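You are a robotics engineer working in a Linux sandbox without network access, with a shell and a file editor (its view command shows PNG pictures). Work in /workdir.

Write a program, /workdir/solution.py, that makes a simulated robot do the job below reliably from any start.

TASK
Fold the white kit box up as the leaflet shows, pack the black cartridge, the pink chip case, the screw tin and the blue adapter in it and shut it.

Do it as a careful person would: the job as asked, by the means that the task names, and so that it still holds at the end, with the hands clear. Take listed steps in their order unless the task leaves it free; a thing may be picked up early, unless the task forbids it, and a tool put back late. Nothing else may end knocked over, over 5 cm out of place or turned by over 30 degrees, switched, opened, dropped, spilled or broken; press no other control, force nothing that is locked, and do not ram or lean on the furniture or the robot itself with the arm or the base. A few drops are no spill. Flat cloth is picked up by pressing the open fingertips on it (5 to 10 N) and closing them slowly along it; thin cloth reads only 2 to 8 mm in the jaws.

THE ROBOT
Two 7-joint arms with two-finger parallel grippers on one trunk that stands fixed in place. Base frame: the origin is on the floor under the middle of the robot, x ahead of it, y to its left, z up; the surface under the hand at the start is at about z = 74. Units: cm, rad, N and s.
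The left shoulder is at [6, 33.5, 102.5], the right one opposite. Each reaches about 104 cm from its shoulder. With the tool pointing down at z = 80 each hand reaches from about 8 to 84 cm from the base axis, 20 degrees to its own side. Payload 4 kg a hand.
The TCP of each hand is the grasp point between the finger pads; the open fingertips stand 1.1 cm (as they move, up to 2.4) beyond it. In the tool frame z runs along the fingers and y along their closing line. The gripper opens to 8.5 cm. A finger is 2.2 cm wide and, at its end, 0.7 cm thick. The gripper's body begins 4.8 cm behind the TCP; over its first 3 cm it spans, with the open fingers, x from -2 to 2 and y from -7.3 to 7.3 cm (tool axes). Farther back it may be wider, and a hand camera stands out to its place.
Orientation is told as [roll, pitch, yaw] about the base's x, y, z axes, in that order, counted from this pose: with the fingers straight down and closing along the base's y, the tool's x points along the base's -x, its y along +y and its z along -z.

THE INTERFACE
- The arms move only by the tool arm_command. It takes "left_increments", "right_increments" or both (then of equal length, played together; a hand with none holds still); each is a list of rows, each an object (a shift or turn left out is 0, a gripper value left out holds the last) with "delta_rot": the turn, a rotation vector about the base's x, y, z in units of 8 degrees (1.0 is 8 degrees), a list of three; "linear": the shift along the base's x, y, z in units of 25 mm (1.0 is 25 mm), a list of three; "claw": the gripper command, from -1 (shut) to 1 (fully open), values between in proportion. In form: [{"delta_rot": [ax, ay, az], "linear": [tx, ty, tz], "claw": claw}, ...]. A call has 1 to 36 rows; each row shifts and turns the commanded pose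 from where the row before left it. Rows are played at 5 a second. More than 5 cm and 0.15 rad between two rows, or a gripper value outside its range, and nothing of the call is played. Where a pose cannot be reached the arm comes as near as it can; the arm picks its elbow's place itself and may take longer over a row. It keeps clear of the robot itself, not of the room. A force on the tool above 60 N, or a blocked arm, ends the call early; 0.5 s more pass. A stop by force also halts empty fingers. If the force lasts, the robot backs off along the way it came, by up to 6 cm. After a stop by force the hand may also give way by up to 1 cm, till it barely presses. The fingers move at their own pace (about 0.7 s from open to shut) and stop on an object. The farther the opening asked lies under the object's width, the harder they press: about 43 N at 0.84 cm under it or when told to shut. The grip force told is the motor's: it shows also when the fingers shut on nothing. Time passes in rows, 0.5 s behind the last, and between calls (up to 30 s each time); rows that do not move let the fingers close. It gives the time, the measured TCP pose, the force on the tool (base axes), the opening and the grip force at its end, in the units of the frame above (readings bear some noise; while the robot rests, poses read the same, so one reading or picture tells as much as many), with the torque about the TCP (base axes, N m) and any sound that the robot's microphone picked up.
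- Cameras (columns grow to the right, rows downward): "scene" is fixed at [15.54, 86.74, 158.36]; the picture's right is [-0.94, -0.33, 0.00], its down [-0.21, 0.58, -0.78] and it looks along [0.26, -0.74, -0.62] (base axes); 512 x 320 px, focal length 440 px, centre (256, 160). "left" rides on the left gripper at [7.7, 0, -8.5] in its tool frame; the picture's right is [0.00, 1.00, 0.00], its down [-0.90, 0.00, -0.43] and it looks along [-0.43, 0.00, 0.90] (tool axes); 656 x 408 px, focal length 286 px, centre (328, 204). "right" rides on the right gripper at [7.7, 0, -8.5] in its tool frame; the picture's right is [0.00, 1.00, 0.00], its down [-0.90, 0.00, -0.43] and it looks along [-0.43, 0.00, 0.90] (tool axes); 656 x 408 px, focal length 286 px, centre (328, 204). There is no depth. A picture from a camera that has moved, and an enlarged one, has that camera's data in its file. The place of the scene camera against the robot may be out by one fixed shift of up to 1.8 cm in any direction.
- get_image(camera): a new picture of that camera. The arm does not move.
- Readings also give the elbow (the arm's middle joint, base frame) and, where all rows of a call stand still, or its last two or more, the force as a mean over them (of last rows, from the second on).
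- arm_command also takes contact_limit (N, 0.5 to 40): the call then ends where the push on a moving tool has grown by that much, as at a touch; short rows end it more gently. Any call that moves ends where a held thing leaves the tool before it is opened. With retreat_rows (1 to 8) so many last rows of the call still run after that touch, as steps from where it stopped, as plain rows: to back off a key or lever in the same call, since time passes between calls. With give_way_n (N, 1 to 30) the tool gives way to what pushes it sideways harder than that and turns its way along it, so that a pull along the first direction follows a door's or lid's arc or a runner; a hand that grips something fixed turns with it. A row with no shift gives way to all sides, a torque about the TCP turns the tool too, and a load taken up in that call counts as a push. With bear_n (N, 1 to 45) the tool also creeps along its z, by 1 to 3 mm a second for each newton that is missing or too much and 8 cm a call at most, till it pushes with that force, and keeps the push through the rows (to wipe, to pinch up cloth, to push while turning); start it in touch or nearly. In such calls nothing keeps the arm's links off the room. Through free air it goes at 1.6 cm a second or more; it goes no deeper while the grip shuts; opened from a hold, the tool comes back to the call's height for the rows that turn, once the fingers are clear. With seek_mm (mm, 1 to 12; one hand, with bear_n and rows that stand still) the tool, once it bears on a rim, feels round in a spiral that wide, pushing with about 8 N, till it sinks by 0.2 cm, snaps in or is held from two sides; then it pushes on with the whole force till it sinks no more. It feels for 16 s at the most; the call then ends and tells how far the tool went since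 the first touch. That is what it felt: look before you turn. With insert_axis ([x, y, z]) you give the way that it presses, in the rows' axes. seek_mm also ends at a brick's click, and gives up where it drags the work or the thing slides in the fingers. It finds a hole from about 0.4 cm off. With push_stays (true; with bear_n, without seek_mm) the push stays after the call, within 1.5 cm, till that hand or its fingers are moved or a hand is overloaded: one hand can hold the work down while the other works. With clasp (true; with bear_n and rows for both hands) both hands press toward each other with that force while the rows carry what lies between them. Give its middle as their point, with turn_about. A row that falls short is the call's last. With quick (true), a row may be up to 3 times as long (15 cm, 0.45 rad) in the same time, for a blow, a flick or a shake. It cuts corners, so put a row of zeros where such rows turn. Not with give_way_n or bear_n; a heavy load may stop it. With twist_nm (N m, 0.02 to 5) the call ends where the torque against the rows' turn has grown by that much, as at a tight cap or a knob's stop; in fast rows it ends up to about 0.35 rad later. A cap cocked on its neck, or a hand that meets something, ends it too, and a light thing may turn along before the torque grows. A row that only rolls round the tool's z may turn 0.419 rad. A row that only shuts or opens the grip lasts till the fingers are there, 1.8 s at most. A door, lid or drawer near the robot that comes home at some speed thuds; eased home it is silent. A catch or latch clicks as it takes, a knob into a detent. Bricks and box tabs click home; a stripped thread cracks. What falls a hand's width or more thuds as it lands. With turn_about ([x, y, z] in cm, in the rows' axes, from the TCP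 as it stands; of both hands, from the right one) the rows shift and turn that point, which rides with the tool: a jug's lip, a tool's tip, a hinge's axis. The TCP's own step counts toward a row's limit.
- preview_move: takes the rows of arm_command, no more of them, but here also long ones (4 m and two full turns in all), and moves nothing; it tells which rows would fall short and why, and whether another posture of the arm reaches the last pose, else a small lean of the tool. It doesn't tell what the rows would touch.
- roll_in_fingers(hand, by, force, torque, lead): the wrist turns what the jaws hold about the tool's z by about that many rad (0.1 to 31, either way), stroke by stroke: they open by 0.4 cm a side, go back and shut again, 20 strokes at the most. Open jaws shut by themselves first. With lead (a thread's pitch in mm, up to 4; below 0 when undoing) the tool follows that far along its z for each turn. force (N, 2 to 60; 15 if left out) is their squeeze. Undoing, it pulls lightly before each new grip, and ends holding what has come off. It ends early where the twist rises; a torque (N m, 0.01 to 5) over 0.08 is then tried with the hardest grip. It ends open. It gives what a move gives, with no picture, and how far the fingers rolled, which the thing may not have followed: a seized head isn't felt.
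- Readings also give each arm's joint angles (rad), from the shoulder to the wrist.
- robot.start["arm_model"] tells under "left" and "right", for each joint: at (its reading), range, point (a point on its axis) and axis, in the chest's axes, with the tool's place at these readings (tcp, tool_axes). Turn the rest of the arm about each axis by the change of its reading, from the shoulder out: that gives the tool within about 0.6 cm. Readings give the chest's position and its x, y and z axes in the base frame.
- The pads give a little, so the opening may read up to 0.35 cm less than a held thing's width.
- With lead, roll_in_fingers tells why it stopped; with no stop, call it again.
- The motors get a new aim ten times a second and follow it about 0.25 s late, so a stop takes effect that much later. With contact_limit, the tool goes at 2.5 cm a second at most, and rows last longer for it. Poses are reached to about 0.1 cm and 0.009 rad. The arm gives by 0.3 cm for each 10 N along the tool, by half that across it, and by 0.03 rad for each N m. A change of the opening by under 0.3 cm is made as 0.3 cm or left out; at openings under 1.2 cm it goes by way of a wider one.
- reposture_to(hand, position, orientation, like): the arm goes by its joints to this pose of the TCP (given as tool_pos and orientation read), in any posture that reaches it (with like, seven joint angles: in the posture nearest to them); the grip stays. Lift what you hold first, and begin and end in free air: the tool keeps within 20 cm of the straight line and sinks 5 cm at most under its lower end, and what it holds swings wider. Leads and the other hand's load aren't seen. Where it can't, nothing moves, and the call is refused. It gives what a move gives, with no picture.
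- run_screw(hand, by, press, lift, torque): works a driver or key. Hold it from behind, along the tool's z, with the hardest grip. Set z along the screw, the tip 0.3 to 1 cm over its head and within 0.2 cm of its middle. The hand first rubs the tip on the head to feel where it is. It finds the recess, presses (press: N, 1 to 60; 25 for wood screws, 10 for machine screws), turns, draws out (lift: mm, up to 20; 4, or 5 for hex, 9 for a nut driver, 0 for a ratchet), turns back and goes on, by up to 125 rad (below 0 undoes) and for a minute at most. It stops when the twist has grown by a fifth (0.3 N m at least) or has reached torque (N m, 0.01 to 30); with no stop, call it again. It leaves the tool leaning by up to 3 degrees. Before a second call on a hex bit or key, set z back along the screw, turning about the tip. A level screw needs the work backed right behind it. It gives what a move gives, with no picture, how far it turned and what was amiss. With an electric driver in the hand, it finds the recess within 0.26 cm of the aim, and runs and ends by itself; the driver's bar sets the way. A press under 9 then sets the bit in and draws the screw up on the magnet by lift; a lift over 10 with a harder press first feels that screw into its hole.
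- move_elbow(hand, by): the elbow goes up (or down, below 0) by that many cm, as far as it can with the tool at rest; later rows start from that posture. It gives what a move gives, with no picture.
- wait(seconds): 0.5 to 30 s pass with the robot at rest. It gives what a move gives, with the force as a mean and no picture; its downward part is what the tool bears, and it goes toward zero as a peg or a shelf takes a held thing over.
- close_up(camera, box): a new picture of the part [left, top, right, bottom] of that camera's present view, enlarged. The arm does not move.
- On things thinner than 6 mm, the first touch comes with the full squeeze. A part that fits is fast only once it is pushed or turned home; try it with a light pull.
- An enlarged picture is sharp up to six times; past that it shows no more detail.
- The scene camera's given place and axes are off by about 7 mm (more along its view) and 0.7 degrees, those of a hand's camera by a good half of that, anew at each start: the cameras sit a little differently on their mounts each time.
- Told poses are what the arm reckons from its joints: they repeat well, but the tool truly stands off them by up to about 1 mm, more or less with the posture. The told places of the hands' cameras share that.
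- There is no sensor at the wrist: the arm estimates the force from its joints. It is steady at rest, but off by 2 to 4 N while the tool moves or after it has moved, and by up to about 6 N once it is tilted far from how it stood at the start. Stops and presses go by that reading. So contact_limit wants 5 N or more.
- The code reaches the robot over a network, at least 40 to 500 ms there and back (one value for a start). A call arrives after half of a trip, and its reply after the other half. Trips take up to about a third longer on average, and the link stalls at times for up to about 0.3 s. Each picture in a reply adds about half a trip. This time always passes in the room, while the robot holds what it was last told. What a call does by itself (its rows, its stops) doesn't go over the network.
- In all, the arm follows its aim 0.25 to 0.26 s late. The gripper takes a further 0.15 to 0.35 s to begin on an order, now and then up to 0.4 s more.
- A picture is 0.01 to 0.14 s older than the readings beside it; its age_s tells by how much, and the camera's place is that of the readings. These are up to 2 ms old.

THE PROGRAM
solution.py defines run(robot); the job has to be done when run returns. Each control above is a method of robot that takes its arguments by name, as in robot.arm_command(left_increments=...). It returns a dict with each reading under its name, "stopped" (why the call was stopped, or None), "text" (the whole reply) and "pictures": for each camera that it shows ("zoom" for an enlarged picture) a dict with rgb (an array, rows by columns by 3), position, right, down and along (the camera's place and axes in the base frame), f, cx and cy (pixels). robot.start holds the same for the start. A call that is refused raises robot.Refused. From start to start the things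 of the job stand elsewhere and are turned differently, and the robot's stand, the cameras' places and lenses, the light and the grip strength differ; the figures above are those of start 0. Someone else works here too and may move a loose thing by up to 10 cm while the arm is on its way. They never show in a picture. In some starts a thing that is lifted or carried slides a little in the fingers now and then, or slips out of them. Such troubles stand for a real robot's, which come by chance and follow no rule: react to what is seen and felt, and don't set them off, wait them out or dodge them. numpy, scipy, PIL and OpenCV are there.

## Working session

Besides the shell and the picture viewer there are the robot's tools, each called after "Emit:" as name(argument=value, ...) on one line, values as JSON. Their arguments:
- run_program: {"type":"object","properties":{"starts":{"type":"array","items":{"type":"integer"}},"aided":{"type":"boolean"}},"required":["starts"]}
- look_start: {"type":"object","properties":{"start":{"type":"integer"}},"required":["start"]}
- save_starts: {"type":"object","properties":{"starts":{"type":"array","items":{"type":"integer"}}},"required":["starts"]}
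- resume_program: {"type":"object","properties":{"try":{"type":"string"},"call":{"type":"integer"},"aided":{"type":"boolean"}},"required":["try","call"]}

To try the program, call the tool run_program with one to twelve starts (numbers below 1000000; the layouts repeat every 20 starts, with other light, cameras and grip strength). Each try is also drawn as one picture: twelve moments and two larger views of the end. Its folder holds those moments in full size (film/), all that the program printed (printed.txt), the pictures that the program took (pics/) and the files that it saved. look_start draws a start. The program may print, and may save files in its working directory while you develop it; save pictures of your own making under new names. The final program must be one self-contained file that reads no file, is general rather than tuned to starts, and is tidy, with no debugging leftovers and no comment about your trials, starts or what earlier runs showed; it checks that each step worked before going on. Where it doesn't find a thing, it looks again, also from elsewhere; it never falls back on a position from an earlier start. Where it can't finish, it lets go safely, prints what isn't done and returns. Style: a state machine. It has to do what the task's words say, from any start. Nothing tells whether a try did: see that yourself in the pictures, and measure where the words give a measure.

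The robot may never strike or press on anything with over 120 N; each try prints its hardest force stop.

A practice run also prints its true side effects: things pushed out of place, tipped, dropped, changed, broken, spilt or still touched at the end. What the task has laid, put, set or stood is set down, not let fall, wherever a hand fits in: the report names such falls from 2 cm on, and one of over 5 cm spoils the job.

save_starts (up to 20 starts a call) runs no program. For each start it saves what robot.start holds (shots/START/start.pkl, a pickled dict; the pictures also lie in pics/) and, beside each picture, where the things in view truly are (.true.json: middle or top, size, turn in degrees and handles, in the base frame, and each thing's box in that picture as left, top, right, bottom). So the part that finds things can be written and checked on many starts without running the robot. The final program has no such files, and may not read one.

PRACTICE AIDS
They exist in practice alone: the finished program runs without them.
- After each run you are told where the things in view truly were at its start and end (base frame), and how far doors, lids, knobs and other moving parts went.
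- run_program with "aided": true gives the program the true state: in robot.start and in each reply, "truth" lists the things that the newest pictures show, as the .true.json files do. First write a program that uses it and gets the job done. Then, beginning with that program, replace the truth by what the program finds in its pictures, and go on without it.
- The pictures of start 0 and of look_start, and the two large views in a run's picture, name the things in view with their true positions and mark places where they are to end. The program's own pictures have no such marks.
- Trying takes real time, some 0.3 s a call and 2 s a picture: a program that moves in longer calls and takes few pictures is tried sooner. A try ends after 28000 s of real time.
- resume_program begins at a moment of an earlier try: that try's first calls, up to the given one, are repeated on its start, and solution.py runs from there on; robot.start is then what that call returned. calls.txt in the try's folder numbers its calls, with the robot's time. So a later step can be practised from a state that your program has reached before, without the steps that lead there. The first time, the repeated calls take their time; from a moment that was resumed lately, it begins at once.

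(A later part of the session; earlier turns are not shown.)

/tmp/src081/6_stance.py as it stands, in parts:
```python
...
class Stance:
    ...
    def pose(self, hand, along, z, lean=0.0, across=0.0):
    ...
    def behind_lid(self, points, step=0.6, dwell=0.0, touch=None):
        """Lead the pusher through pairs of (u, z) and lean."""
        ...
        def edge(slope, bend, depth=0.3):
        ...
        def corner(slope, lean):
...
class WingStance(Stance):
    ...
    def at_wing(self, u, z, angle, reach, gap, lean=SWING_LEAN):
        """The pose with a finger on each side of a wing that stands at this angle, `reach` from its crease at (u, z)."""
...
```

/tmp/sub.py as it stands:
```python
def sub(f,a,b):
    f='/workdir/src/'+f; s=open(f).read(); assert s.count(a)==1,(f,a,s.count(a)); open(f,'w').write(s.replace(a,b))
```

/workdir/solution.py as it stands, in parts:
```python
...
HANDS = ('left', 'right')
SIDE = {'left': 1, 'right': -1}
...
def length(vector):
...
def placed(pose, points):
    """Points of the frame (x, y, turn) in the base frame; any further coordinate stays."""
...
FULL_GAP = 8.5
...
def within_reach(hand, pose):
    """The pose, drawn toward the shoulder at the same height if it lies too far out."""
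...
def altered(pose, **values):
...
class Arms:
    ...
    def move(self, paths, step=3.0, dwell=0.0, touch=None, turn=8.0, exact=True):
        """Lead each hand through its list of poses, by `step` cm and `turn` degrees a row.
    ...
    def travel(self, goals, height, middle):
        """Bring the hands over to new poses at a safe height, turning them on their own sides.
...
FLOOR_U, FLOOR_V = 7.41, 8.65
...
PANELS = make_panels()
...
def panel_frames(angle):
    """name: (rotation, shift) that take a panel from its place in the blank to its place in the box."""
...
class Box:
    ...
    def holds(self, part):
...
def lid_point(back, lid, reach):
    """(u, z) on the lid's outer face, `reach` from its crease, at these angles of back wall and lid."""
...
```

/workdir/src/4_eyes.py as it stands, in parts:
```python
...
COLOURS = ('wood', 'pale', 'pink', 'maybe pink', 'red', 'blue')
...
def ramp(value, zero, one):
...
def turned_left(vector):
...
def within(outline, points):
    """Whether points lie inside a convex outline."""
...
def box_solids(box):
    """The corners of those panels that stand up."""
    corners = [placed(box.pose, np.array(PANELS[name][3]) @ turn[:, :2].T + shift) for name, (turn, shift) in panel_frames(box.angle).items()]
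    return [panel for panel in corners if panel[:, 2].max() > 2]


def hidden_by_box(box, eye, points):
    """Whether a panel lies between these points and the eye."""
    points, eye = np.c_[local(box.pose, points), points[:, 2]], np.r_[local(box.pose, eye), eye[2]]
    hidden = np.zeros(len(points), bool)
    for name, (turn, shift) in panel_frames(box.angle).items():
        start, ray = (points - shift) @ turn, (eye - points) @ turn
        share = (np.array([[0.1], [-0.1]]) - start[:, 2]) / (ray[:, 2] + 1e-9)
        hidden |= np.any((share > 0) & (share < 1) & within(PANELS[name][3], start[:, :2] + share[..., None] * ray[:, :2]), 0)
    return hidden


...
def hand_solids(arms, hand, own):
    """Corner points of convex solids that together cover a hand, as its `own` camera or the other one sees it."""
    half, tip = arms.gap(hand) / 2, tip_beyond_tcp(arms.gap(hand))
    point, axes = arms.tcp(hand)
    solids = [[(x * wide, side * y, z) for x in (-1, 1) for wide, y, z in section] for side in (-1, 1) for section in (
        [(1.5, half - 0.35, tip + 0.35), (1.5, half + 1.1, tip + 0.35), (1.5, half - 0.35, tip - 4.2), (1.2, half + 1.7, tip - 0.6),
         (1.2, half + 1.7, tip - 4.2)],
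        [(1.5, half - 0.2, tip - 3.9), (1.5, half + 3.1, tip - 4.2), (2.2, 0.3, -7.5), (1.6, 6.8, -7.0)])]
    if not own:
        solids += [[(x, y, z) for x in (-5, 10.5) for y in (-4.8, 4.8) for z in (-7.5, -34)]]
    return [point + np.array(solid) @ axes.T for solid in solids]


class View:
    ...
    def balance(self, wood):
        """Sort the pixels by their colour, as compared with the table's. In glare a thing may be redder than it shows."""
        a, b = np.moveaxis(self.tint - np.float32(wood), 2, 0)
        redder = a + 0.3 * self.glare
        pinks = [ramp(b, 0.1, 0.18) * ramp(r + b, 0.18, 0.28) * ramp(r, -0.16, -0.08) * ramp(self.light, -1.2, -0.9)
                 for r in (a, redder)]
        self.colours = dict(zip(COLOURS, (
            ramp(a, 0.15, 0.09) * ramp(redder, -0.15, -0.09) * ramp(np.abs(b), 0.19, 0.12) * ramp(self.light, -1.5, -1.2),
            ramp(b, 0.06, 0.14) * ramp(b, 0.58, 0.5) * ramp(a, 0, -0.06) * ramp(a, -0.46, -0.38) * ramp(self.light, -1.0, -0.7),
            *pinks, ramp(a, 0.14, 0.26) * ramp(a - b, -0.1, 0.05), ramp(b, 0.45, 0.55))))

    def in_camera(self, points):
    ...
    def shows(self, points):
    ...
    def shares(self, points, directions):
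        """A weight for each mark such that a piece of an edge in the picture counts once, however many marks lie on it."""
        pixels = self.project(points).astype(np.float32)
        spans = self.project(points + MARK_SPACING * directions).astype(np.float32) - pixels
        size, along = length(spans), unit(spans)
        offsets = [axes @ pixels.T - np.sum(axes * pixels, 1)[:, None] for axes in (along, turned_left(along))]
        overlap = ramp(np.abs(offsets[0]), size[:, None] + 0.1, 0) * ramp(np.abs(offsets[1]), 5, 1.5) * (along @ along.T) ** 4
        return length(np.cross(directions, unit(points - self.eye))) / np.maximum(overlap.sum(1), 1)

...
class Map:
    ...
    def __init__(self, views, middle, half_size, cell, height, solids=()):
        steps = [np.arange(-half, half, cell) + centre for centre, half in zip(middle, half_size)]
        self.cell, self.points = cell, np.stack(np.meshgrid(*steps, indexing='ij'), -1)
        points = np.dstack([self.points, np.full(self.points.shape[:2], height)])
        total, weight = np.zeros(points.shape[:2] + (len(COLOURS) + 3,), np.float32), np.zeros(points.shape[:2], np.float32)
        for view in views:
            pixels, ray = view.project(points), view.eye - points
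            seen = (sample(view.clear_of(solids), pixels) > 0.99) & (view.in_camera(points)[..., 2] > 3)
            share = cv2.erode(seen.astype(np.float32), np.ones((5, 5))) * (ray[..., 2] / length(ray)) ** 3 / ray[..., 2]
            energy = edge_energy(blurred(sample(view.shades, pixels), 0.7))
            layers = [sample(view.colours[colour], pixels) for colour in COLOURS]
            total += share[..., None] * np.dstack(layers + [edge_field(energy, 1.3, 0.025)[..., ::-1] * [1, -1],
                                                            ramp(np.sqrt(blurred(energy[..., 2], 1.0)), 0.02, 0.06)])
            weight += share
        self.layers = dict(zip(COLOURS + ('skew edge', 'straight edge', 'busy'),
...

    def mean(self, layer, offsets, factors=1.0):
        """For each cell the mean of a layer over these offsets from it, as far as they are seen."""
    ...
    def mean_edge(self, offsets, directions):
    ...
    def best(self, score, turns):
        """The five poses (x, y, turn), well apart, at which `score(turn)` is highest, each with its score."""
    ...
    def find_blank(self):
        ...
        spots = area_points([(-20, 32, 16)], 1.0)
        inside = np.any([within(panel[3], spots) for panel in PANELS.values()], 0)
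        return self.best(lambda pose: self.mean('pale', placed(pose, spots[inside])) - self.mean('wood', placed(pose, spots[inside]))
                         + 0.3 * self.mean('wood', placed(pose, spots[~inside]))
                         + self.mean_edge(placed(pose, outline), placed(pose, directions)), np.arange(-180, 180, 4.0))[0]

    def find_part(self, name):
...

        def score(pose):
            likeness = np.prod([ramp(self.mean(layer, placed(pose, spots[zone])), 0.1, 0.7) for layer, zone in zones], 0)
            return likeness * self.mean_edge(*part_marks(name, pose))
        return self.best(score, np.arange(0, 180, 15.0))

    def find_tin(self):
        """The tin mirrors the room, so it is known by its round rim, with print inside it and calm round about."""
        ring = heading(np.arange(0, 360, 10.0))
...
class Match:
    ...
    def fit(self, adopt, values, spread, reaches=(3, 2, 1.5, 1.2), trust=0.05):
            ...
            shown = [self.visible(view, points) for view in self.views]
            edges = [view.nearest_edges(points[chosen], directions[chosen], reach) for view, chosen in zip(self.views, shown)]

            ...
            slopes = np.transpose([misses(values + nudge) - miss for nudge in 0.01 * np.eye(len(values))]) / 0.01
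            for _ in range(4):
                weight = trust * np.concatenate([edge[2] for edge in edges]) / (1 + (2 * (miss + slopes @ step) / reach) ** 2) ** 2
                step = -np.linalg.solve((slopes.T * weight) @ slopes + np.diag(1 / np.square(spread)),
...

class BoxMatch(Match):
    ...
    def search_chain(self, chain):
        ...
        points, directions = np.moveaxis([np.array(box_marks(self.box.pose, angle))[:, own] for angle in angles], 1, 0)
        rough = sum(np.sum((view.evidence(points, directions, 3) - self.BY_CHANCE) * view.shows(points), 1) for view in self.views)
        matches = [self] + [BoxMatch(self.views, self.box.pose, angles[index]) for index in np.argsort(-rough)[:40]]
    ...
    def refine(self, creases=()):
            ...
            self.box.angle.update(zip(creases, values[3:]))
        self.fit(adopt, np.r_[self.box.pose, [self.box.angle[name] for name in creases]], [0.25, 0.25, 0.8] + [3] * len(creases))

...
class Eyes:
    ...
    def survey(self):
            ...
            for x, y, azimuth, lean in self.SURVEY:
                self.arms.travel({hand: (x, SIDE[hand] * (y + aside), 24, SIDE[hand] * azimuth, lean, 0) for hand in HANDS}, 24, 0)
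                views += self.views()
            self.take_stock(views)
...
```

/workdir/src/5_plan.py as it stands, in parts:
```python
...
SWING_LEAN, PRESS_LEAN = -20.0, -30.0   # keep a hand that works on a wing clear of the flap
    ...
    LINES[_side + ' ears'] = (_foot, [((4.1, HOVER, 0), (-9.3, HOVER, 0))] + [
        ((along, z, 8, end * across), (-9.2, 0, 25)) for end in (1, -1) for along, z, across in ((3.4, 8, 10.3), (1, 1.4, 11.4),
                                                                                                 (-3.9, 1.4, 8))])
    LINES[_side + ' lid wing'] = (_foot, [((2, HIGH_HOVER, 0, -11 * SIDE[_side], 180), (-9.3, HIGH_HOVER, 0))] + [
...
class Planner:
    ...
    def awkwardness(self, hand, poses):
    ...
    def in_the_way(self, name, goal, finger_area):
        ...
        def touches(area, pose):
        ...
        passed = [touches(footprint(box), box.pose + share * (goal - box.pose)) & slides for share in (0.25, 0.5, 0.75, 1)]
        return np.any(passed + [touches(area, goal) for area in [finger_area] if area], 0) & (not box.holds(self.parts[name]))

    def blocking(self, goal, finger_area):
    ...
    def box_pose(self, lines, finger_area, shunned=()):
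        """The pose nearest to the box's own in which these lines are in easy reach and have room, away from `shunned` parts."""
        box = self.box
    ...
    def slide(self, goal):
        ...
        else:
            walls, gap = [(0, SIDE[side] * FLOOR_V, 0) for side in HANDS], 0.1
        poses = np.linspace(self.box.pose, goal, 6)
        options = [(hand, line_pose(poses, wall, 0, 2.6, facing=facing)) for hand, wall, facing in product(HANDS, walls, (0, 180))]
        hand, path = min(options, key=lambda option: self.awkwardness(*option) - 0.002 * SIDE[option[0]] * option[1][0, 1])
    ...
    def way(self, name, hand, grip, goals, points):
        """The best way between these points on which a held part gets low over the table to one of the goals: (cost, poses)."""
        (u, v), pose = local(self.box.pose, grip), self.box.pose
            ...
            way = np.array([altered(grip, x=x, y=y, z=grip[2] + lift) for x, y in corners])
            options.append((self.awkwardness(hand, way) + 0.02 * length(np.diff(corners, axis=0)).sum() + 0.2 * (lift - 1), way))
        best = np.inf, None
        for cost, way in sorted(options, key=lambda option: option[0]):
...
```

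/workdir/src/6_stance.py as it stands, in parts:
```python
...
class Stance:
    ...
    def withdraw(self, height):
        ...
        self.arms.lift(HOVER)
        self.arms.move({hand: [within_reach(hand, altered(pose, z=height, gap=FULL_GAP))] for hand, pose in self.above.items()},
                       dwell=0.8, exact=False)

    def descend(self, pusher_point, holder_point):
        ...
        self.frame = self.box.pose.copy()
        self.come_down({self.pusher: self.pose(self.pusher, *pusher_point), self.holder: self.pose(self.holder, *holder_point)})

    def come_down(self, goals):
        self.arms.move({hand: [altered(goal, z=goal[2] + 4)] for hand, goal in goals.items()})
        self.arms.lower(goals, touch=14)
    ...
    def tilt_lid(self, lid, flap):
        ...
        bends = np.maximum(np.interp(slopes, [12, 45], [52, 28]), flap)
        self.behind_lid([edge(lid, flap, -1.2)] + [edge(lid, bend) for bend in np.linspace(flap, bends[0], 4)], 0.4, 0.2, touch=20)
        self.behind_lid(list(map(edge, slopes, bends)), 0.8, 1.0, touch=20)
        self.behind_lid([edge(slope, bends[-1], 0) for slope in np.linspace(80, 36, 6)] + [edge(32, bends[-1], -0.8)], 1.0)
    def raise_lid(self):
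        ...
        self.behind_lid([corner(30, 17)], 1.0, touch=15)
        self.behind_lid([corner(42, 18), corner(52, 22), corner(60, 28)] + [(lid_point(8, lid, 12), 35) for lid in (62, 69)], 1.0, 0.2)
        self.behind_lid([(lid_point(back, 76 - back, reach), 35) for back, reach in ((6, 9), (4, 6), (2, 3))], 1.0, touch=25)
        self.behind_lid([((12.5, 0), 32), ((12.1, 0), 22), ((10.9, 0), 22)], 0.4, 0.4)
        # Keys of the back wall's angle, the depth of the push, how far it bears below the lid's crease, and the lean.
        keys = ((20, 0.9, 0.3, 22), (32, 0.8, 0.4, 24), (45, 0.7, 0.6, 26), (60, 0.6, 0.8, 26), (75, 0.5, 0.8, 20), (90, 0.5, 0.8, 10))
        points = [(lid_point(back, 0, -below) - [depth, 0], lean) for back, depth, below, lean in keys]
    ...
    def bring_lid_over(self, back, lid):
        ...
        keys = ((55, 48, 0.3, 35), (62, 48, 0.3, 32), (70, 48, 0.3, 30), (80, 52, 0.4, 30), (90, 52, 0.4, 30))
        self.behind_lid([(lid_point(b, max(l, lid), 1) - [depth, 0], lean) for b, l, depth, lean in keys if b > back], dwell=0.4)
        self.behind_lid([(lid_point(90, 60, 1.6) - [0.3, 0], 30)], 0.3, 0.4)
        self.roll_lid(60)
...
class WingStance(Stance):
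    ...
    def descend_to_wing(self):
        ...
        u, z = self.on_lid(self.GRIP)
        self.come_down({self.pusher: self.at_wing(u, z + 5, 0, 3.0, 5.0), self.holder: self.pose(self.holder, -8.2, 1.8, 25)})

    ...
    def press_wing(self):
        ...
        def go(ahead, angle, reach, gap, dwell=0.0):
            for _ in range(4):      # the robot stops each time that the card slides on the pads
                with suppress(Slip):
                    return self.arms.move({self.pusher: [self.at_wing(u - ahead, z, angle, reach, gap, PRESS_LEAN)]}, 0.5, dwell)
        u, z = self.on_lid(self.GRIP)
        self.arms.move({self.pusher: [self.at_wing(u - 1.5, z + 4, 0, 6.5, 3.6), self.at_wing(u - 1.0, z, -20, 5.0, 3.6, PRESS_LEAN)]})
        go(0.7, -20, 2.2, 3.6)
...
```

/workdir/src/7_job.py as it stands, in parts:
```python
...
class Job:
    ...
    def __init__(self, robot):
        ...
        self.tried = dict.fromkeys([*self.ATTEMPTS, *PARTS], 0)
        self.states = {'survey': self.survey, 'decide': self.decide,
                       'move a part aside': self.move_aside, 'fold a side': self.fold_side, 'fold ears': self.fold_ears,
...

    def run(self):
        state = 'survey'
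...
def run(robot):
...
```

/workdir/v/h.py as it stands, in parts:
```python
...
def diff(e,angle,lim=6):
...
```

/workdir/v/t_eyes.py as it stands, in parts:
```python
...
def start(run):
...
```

```bash
cd /workdir; cp solution.py /tmp/before_tidy.py; python3 - <<'E'
import sys; sys.path.insert(0,'/tmp')
from sub import sub
def wrap(f,a,at,indent):
    assert a.count(at)==1,(a,at)
    sub(f,a,a.replace(' '+at,'\n'+' '*indent+at))
wrap('4_eyes.py',"+ shift) for name, (turn, shift) in panel_frames(box.angle).items()]\n    return [panel","for name, (turn, shift)",15)
sub('4_eyes.py',"""        hidden |= np.any((share > 0) & (share < 1) & within(PANELS[name][3], start[:, :2] + share[..., None] * ray[:, :2]), 0)
""","""        crossing = start[:, :2] + share[..., None] * ray[:, :2]
        hidden |= np.any((share > 0) & (share < 1) & within(PANELS[name][3], crossing), 0)
""")
sub('4_eyes.py',"""(1.5, half - 0.35, tip - 4.2), (1.2, half + 1.7, tip - 0.6),
         (1.2,""","""(1.5, half - 0.35, tip - 4.2),
         (1.2, half + 1.7, tip - 0.6), (1.2,""")
sub('4_eyes.py',"""        self.colours = dict(zip(COLOURS, (
            ramp(a, 0.15, 0.09) * ramp(redder, -0.15, -0.09) * ramp(np.abs(b), 0.19, 0.12) * ramp(self.light, -1.5, -1.2),
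            ramp(b, 0.06, 0.14) * ramp(b, 0.58, 0.5) * ramp(a, 0, -0.06) * ramp(a, -0.46, -0.38) * ramp(self.light, -1.0, -0.7),
            *pinks, ramp(a, 0.14, 0.26) * ramp(a - b, -0.1, 0.05), ramp(b, 0.45, 0.55))))
""","""        wooden = ramp(a, 0.15, 0.09) * ramp(redder, -0.15, -0.09) * ramp(np.abs(b), 0.19, 0.12)
        pale = ramp(b, 0.06, 0.14) * ramp(b, 0.58, 0.5) * ramp(a, 0, -0.06) * ramp(a, -0.46, -0.38)
        self.colours = dict(zip(COLOURS, (wooden * ramp(self.light, -1.5, -1.2), pale * ramp(self.light, -1.0, -0.7), *pinks,
                                          ramp(a, 0.14, 0.26) * ramp(a - b, -0.1, 0.05), ramp(b, 0.45, 0.55))))
""")
sub('4_eyes.py',"""        offsets = [axes @ pixels.T - np.sum(axes * pixels, 1)[:, None] for axes in (along, turned_left(along))]
        overlap = ramp(np.abs(offsets[0]), size[:, None] + 0.1, 0) * ramp(np.abs(offsets[1]), 5, 1.5) * (along @ along.T) ** 4
""","""        ahead, aside = (np.abs(axes @ pixels.T - np.sum(axes * pixels, 1)[:, None]) for axes in (along, turned_left(along)))
        overlap = ramp(ahead, size[:, None] + 0.1, 0) * ramp(aside, 5, 1.5) * (along @ along.T) ** 4
""")
sub('4_eyes.py',"""        return self.best(lambda pose: self.mean('pale', placed(pose, spots[inside])) - self.mean('wood', placed(pose, spots[inside]))
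                         + 0.3 * self.mean('wood', placed(pose, spots[~inside]))
                         + self.mean_edge(placed(pose, outline), placed(pose, directions)), np.arange(-180, 180, 4.0))[0]
""","""
        def score(pose):
            card, around = placed(pose, spots[inside]), placed(pose, spots[~inside])
            return (self.mean('pale', card) - self.mean('wood', card) + 0.3 * self.mean('wood', around)
                    + self.mean_edge(placed(pose, outline), placed(pose, directions)))
        return self.best(score, np.arange(-180, 180, 4.0))[0]
""")
wrap('4_eyes.py',"directions[chosen], reach) for view, chosen in zip(self.views, shown)]","for view, chosen",21)
sub('4_eyes.py',"""            for _ in range(4):
                weight = trust * np.concatenate([edge[2] for edge in edges]) / (1""","""            clearness = np.concatenate([edge[2] for edge in edges])
            for _ in range(4):
                weight = trust * clearness / (1""")
wrap('4_eyes.py',"view.shows(points), 1) for view in self.views)","for view in",20)
wrap('4_eyes.py',"for name in creases]], [0.25, 0.25, 0.8] + [3]","[0.25, 0.25",17)
sub('4_eyes.py',"""                self.arms.travel({hand: (x, SIDE[hand] * (y + aside), 24, SIDE[hand] * azimuth, lean, 0) for hand in HANDS}, 24, 0)
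""","""                poses = {hand: (x, SIDE[hand] * (y + aside), 24, SIDE[hand] * azimuth, lean, 0) for hand in HANDS}
                self.arms.travel(poses, 24, 0)
""")
sub('5_plan.py',"""for end in (1, -1) for along, z, across in ((3.4, 8, 10.3), (1, 1.4, 11.4),
                                                                                                 (-3.9, 1.4, 8))])""","""for end in (1, -1)
        for along, z, across in ((3.4, 8, 10.3), (1, 1.4, 11.4), (-3.9, 1.4, 8))])""")
sub('5_plan.py',"""        return np.any(passed + [touches(area, goal) for area in [finger_area] if area], 0) & (not box.holds(self.parts[name]))
""","""        worked_on = [touches(finger_area, goal)] if finger_area else []
        return np.any(passed + worked_on, 0) & (not box.holds(self.parts[name]))
""")
sub('5_plan.py',"""The pose nearest to the box's own in which these lines are in easy reach and have room, away from `shunned` parts.""",
"""The nearest pose of the box in which these lines are in easy reach and have room, away from `shunned` parts.""")
wrap('5_plan.py',"facing=facing)) for hand, wall, facing in product","for hand, wall",19)
sub('5_plan.py',"The best way between these points on which a held part gets low over the table to one of the goals: (cost, poses).",
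"The best way for a held part, low over the table and between these points, to one of the goals: (cost, poses).")
sub('5_plan.py',"""            options.append((self.awkwardness(hand, way) + 0.02 * length(np.diff(corners, axis=0)).sum() + 0.2 * (lift - 1), way))
""","""            distance = length(np.diff(corners, axis=0)).sum()
            options.append((self.awkwardness(hand, way) + 0.02 * distance + 0.2 * (lift - 1), way))
""")
sub('6_stance.py',"""        self.arms.move({hand: [within_reach(hand, altered(pose, z=height, gap=FULL_GAP))] for hand, pose in self.above.items()},
                       dwell=0.8, exact=False)
""","""        paths = {hand: [within_reach(hand, altered(pose, z=height, gap=FULL_GAP))] for hand, pose in self.above.items()}
        self.arms.move(paths, dwell=0.8, exact=False)
""")
sub('6_stance.py',"""        self.come_down({self.pusher: self.pose(self.pusher, *pusher_point), self.holder: self.pose(self.holder, *holder_point)})

    def come_down(self, goals):
""","""        self.come_down(self.pose(self.pusher, *pusher_point), self.pose(self.holder, *holder_point))

    def come_down(self, pusher_pose, holder_pose):
        goals = {self.pusher: pusher_pose, self.holder: holder_pose}
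""")
sub('6_stance.py',"""self.come_down({self.pusher: self.at_wing(u, z + 5, 0, 3.0, 5.0), self.holder: self.pose(self.holder, -8.2, 1.8, 25)})""",
"""self.come_down(self.at_wing(u, z + 5, 0, 3.0, 5.0), self.pose(self.holder, -8.2, 1.8, 25))""")
sub('6_stance.py',"""        self.behind_lid([edge(lid, flap, -1.2)] + [edge(lid, bend) for bend in np.linspace(flap, bends[0], 4)], 0.4, 0.2, touch=20)
""","""        bending = [edge(lid, bend) for bend in np.linspace(flap, bends[0], 4)]
        self.behind_lid([edge(lid, flap, -1.2)] + bending, 0.4, 0.2, touch=20)
""")
sub('6_stance.py',"""        self.behind_lid([corner(42, 18), corner(52, 22), corner(60, 28)] + [(lid_point(8, lid, 12), 35) for lid in (62, 69)], 1.0, 0.2)
""","""        on_face = [(lid_point(8, lid, 12), 35) for lid in (62, 69)]
        self.behind_lid([corner(42, 18), corner(52, 22), corner(60, 28)] + on_face, 1.0, 0.2)
""")
wrap('6_stance.py',"(45, 0.7, 0.6, 26), (60, 0.6, 0.8, 26), (75","(60, 0.6",16)
sub('6_stance.py',"""        self.behind_lid([(lid_point(b, max(l, lid), 1) - [depth, 0], lean) for b, l, depth, lean in keys if b > back], dwell=0.4)
""","""        self.behind_lid([(lid_point(wall, max(bend, lid), 1) - [depth, 0], lean)
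                         for wall, bend, depth, lean in keys if wall > back], dwell=0.4)
""")
sub('6_stance.py',"""            for _ in range(4):      # the robot stops each time that the card slides on the pads
                with suppress(Slip):
                    return self.arms.move({self.pusher: [self.at_wing(u - ahead, z, angle, reach, gap, PRESS_LEAN)]}, 0.5, dwell)
""","""            pose = self.at_wing(u - ahead, z, angle, reach, gap, PRESS_LEAN)
            for _ in range(4):      # the robot stops each time that the card slides on the pads
                with suppress(Slip):
                    return self.arms.move({self.pusher: [pose]}, 0.5, dwell)
""")
wrap('6_stance.py',"0, 6.5, 3.6), self.at_wing(u - 1.0","self.at_wing(u - 1.0",38)
s=open('/workdir/src/7_job.py').read()
a=s.index("        self.states = {"); b=s.index("    def run(self):")
s=s[:a]+"""        self.states = {'survey': self.survey, 'decide': self.decide, 'move a part aside': self.move_aside,
                       'slide the box': self.slide_box, 'fold a side': self.fold_side, 'fold ears': self.fold_ears,
                       'roll the front wall': self.roll_front_wall, "lift the lid's edge": self.lift_lid_edge,
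                       'raise the lid': self.raise_lid, 'fold a wing': self.fold_wing, 'pack a part': self.pack,
                       'shut the lid': self.shut, 'press the lid': self.press_lid, 'draw back': self.draw_back}

"""+s[b:]
open('/workdir/src/7_job.py','w').write(s)
E
./build final; awk 'length>125{print FILENAME": "FNR": "length}' solution.py; diff /tmp/before_tidy.py solution.py | grep -c '^>'; sed -n '/^class Job/,/def stance_for/p' solution.py
```

```text
61
class Job:
    """The state machine. Each state does its step and names the next; `decide` goes by what is seen."""

    ATTEMPTS = {'move a part aside': 10, 'fold a side': 7, 'fold ears': 6, 'roll the front wall': 4, 'slide the box': 8,
                "lift the lid's edge": 4, 'raise the lid': 4, 'fold a wing': 8, 'pack a part': 16, 'shut the lid': 4,
                'press the lid': 3, 'survey': 12}
    # For each step: the lines that have to be in reach, and where the fingers need room.
    NEEDS = {'fold a side': ((), SIDE_FINGER_AREA), 'fold ears': (TRAY_LINES, []),
             'roll the front wall': (TRAY_LINES[2:], FRONT_FINGER_AREA), "lift the lid's edge": (LID_LINES, LID_FINGER_AREA),
             'raise the lid': (LID_LINES[1:], LID_FINGER_AREA), 'fold a wing': (WING_LINES, []),
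             'pack a part': (LID_LINES[2:], []), 'shut the lid': (LID_LINES[3:], [])}

    def __init__(self, robot):
        self.arms = Arms(robot)
        self.box = Box()
        self.eyes = Eyes(robot, self.arms, self.box)
        self.parts = self.eyes.parts
        self.plan = Planner(self.arms, self.box, self.parts, self.eyes.table)
        self.subject = None         # the panel, side, part or goal that the present state works on
        self.held = None            # (hand, part, width) while a part is in the fingers
        self.tried = dict.fromkeys([*self.ATTEMPTS, *PARTS], 0)
        self.states = {'survey': self.survey, 'decide': self.decide, 'move a part aside': self.move_aside,
                       'slide the box': self.slide_box, 'fold a side': self.fold_side, 'fold ears': self.fold_ears,
                       'roll the front wall': self.roll_front_wall, "lift the lid's edge": self.lift_lid_edge,
                       'raise the lid': self.raise_lid, 'fold a wing': self.fold_wing, 'pack a part': self.pack,
                       'shut the lid': self.shut, 'press the lid': self.press_lid, 'draw back': self.draw_back}

    def run(self):
        state = 'survey'
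        while state != 'done':
            if state in self.ATTEMPTS:
                self.tried[state] += 1
                if self.tried[state] > self.ATTEMPTS[state]:
                    return self.give_up(state)
            try:
                state = self.states[state]()
            except Trouble as trouble:
                print(f'{state}: {trouble}')
                state = 'survey'

    # ---- what is seen, and what follows from it

    @property
    def height(self):
        return HIGH_HOVER if self.box.top() > HOVER - 3 else HOVER

    def packed(self, name):
        return name in self.parts and self.box.holds(self.parts[name])

    def survey(self):
        """At the start, and after any trouble: free the hands and look at everything anew."""
        self.let_go()
        self.eyes.survey()
        return 'decide'

    def next_step(self):
        """The first step of the leaflet that is still to be done, and its subject."""
        angle, box = self.box.angle, self.box
        if not box.front_locked():
            for side in HANDS:
                if angle[side + ' side'] < 70:
                    return 'fold a side', side
            for side in HANDS[::-1]:
                if min(angle[side + ' front ear'], angle[side + ' back ear']) < 68:
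                    return 'fold ears', side
            return 'roll the front wall', None
        if box.lid_down() and angle['lid flap'] < 15:
            return "lift the lid's edge", None
        if angle['back wall'] < 38:
            return 'raise the lid', None
        for side in HANDS:
            if angle[side + ' lid wing'] < 82 and not any(map(self.packed, PARTS)):
                return 'fold a wing', side
        for name in PARTS:
            if not self.packed(name):
                return 'pack a part', name
        if not box.flap_tucked():
            return 'shut the lid', None
        return 'draw back' if box.is_shut() else 'press the lid', None

    def decide(self):
        """Choose the next step, but first make room for it and bring the box within reach."""
        state, self.subject = self.next_step()
        if state not in self.NEEDS:
            return state
        lines, finger_area = self.NEEDS[state]
        goal = self.plan.box_pose(lines, finger_area)
        hemmed = self.plan.hemmed_in()
        if any(name in hemmed for name in self.plan.blocking(goal, finger_area) + [self.subject]):
            goal = self.plan.box_pose(lines, finger_area, shunned=hemmed)
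        blocking = [name for name in self.plan.blocking(goal, finger_area) if name not in hemmed]
        if not blocking and self.subject in self.parts and self.subject not in hemmed and self.plan.lies_badly(self.subject):
            blocking = [self.subject]
        if blocking:
            self.subject = blocking[0], goal
            return 'move a part aside'
        if length(goal - self.box.pose) > 0:
            self.subject = goal
            return 'slide the box'
        return state

    def confirm(self, pose, shift=1.5, expected=None):
        """Look whether the box still lies where it was taken to be."""
        self.eyes.look(expected)
        if length(self.box.pose[:2] - pose[:2]) > shift or abs(wrap(self.box.pose[2] - pose[2])) > 4 * shift:
            raise Trouble('the box is no longer where it was')

    # ---- folding

    def stance_for(self, name):
```

```bash
cd /workdir; python3 - <<'E'
import sys; sys.path.insert(0,'/tmp')
from sub import sub
sub('5_plan.py',"""            walls, gap = [(0, SIDE[side] * FLOOR_V, 0) for side in HANDS], 0.1
""","""            standing = [side for side in HANDS if self.box.angle[side + ' side'] > 70] or HANDS
            walls, gap = [(0, SIDE[side] * FLOOR_V, 0) for side in standing], 0.1
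""")
E
./build final; cp solution.py keep/solution083.py; rm -rf keep/src083; cp -r src keep/src083
```

```text
(no output)
```

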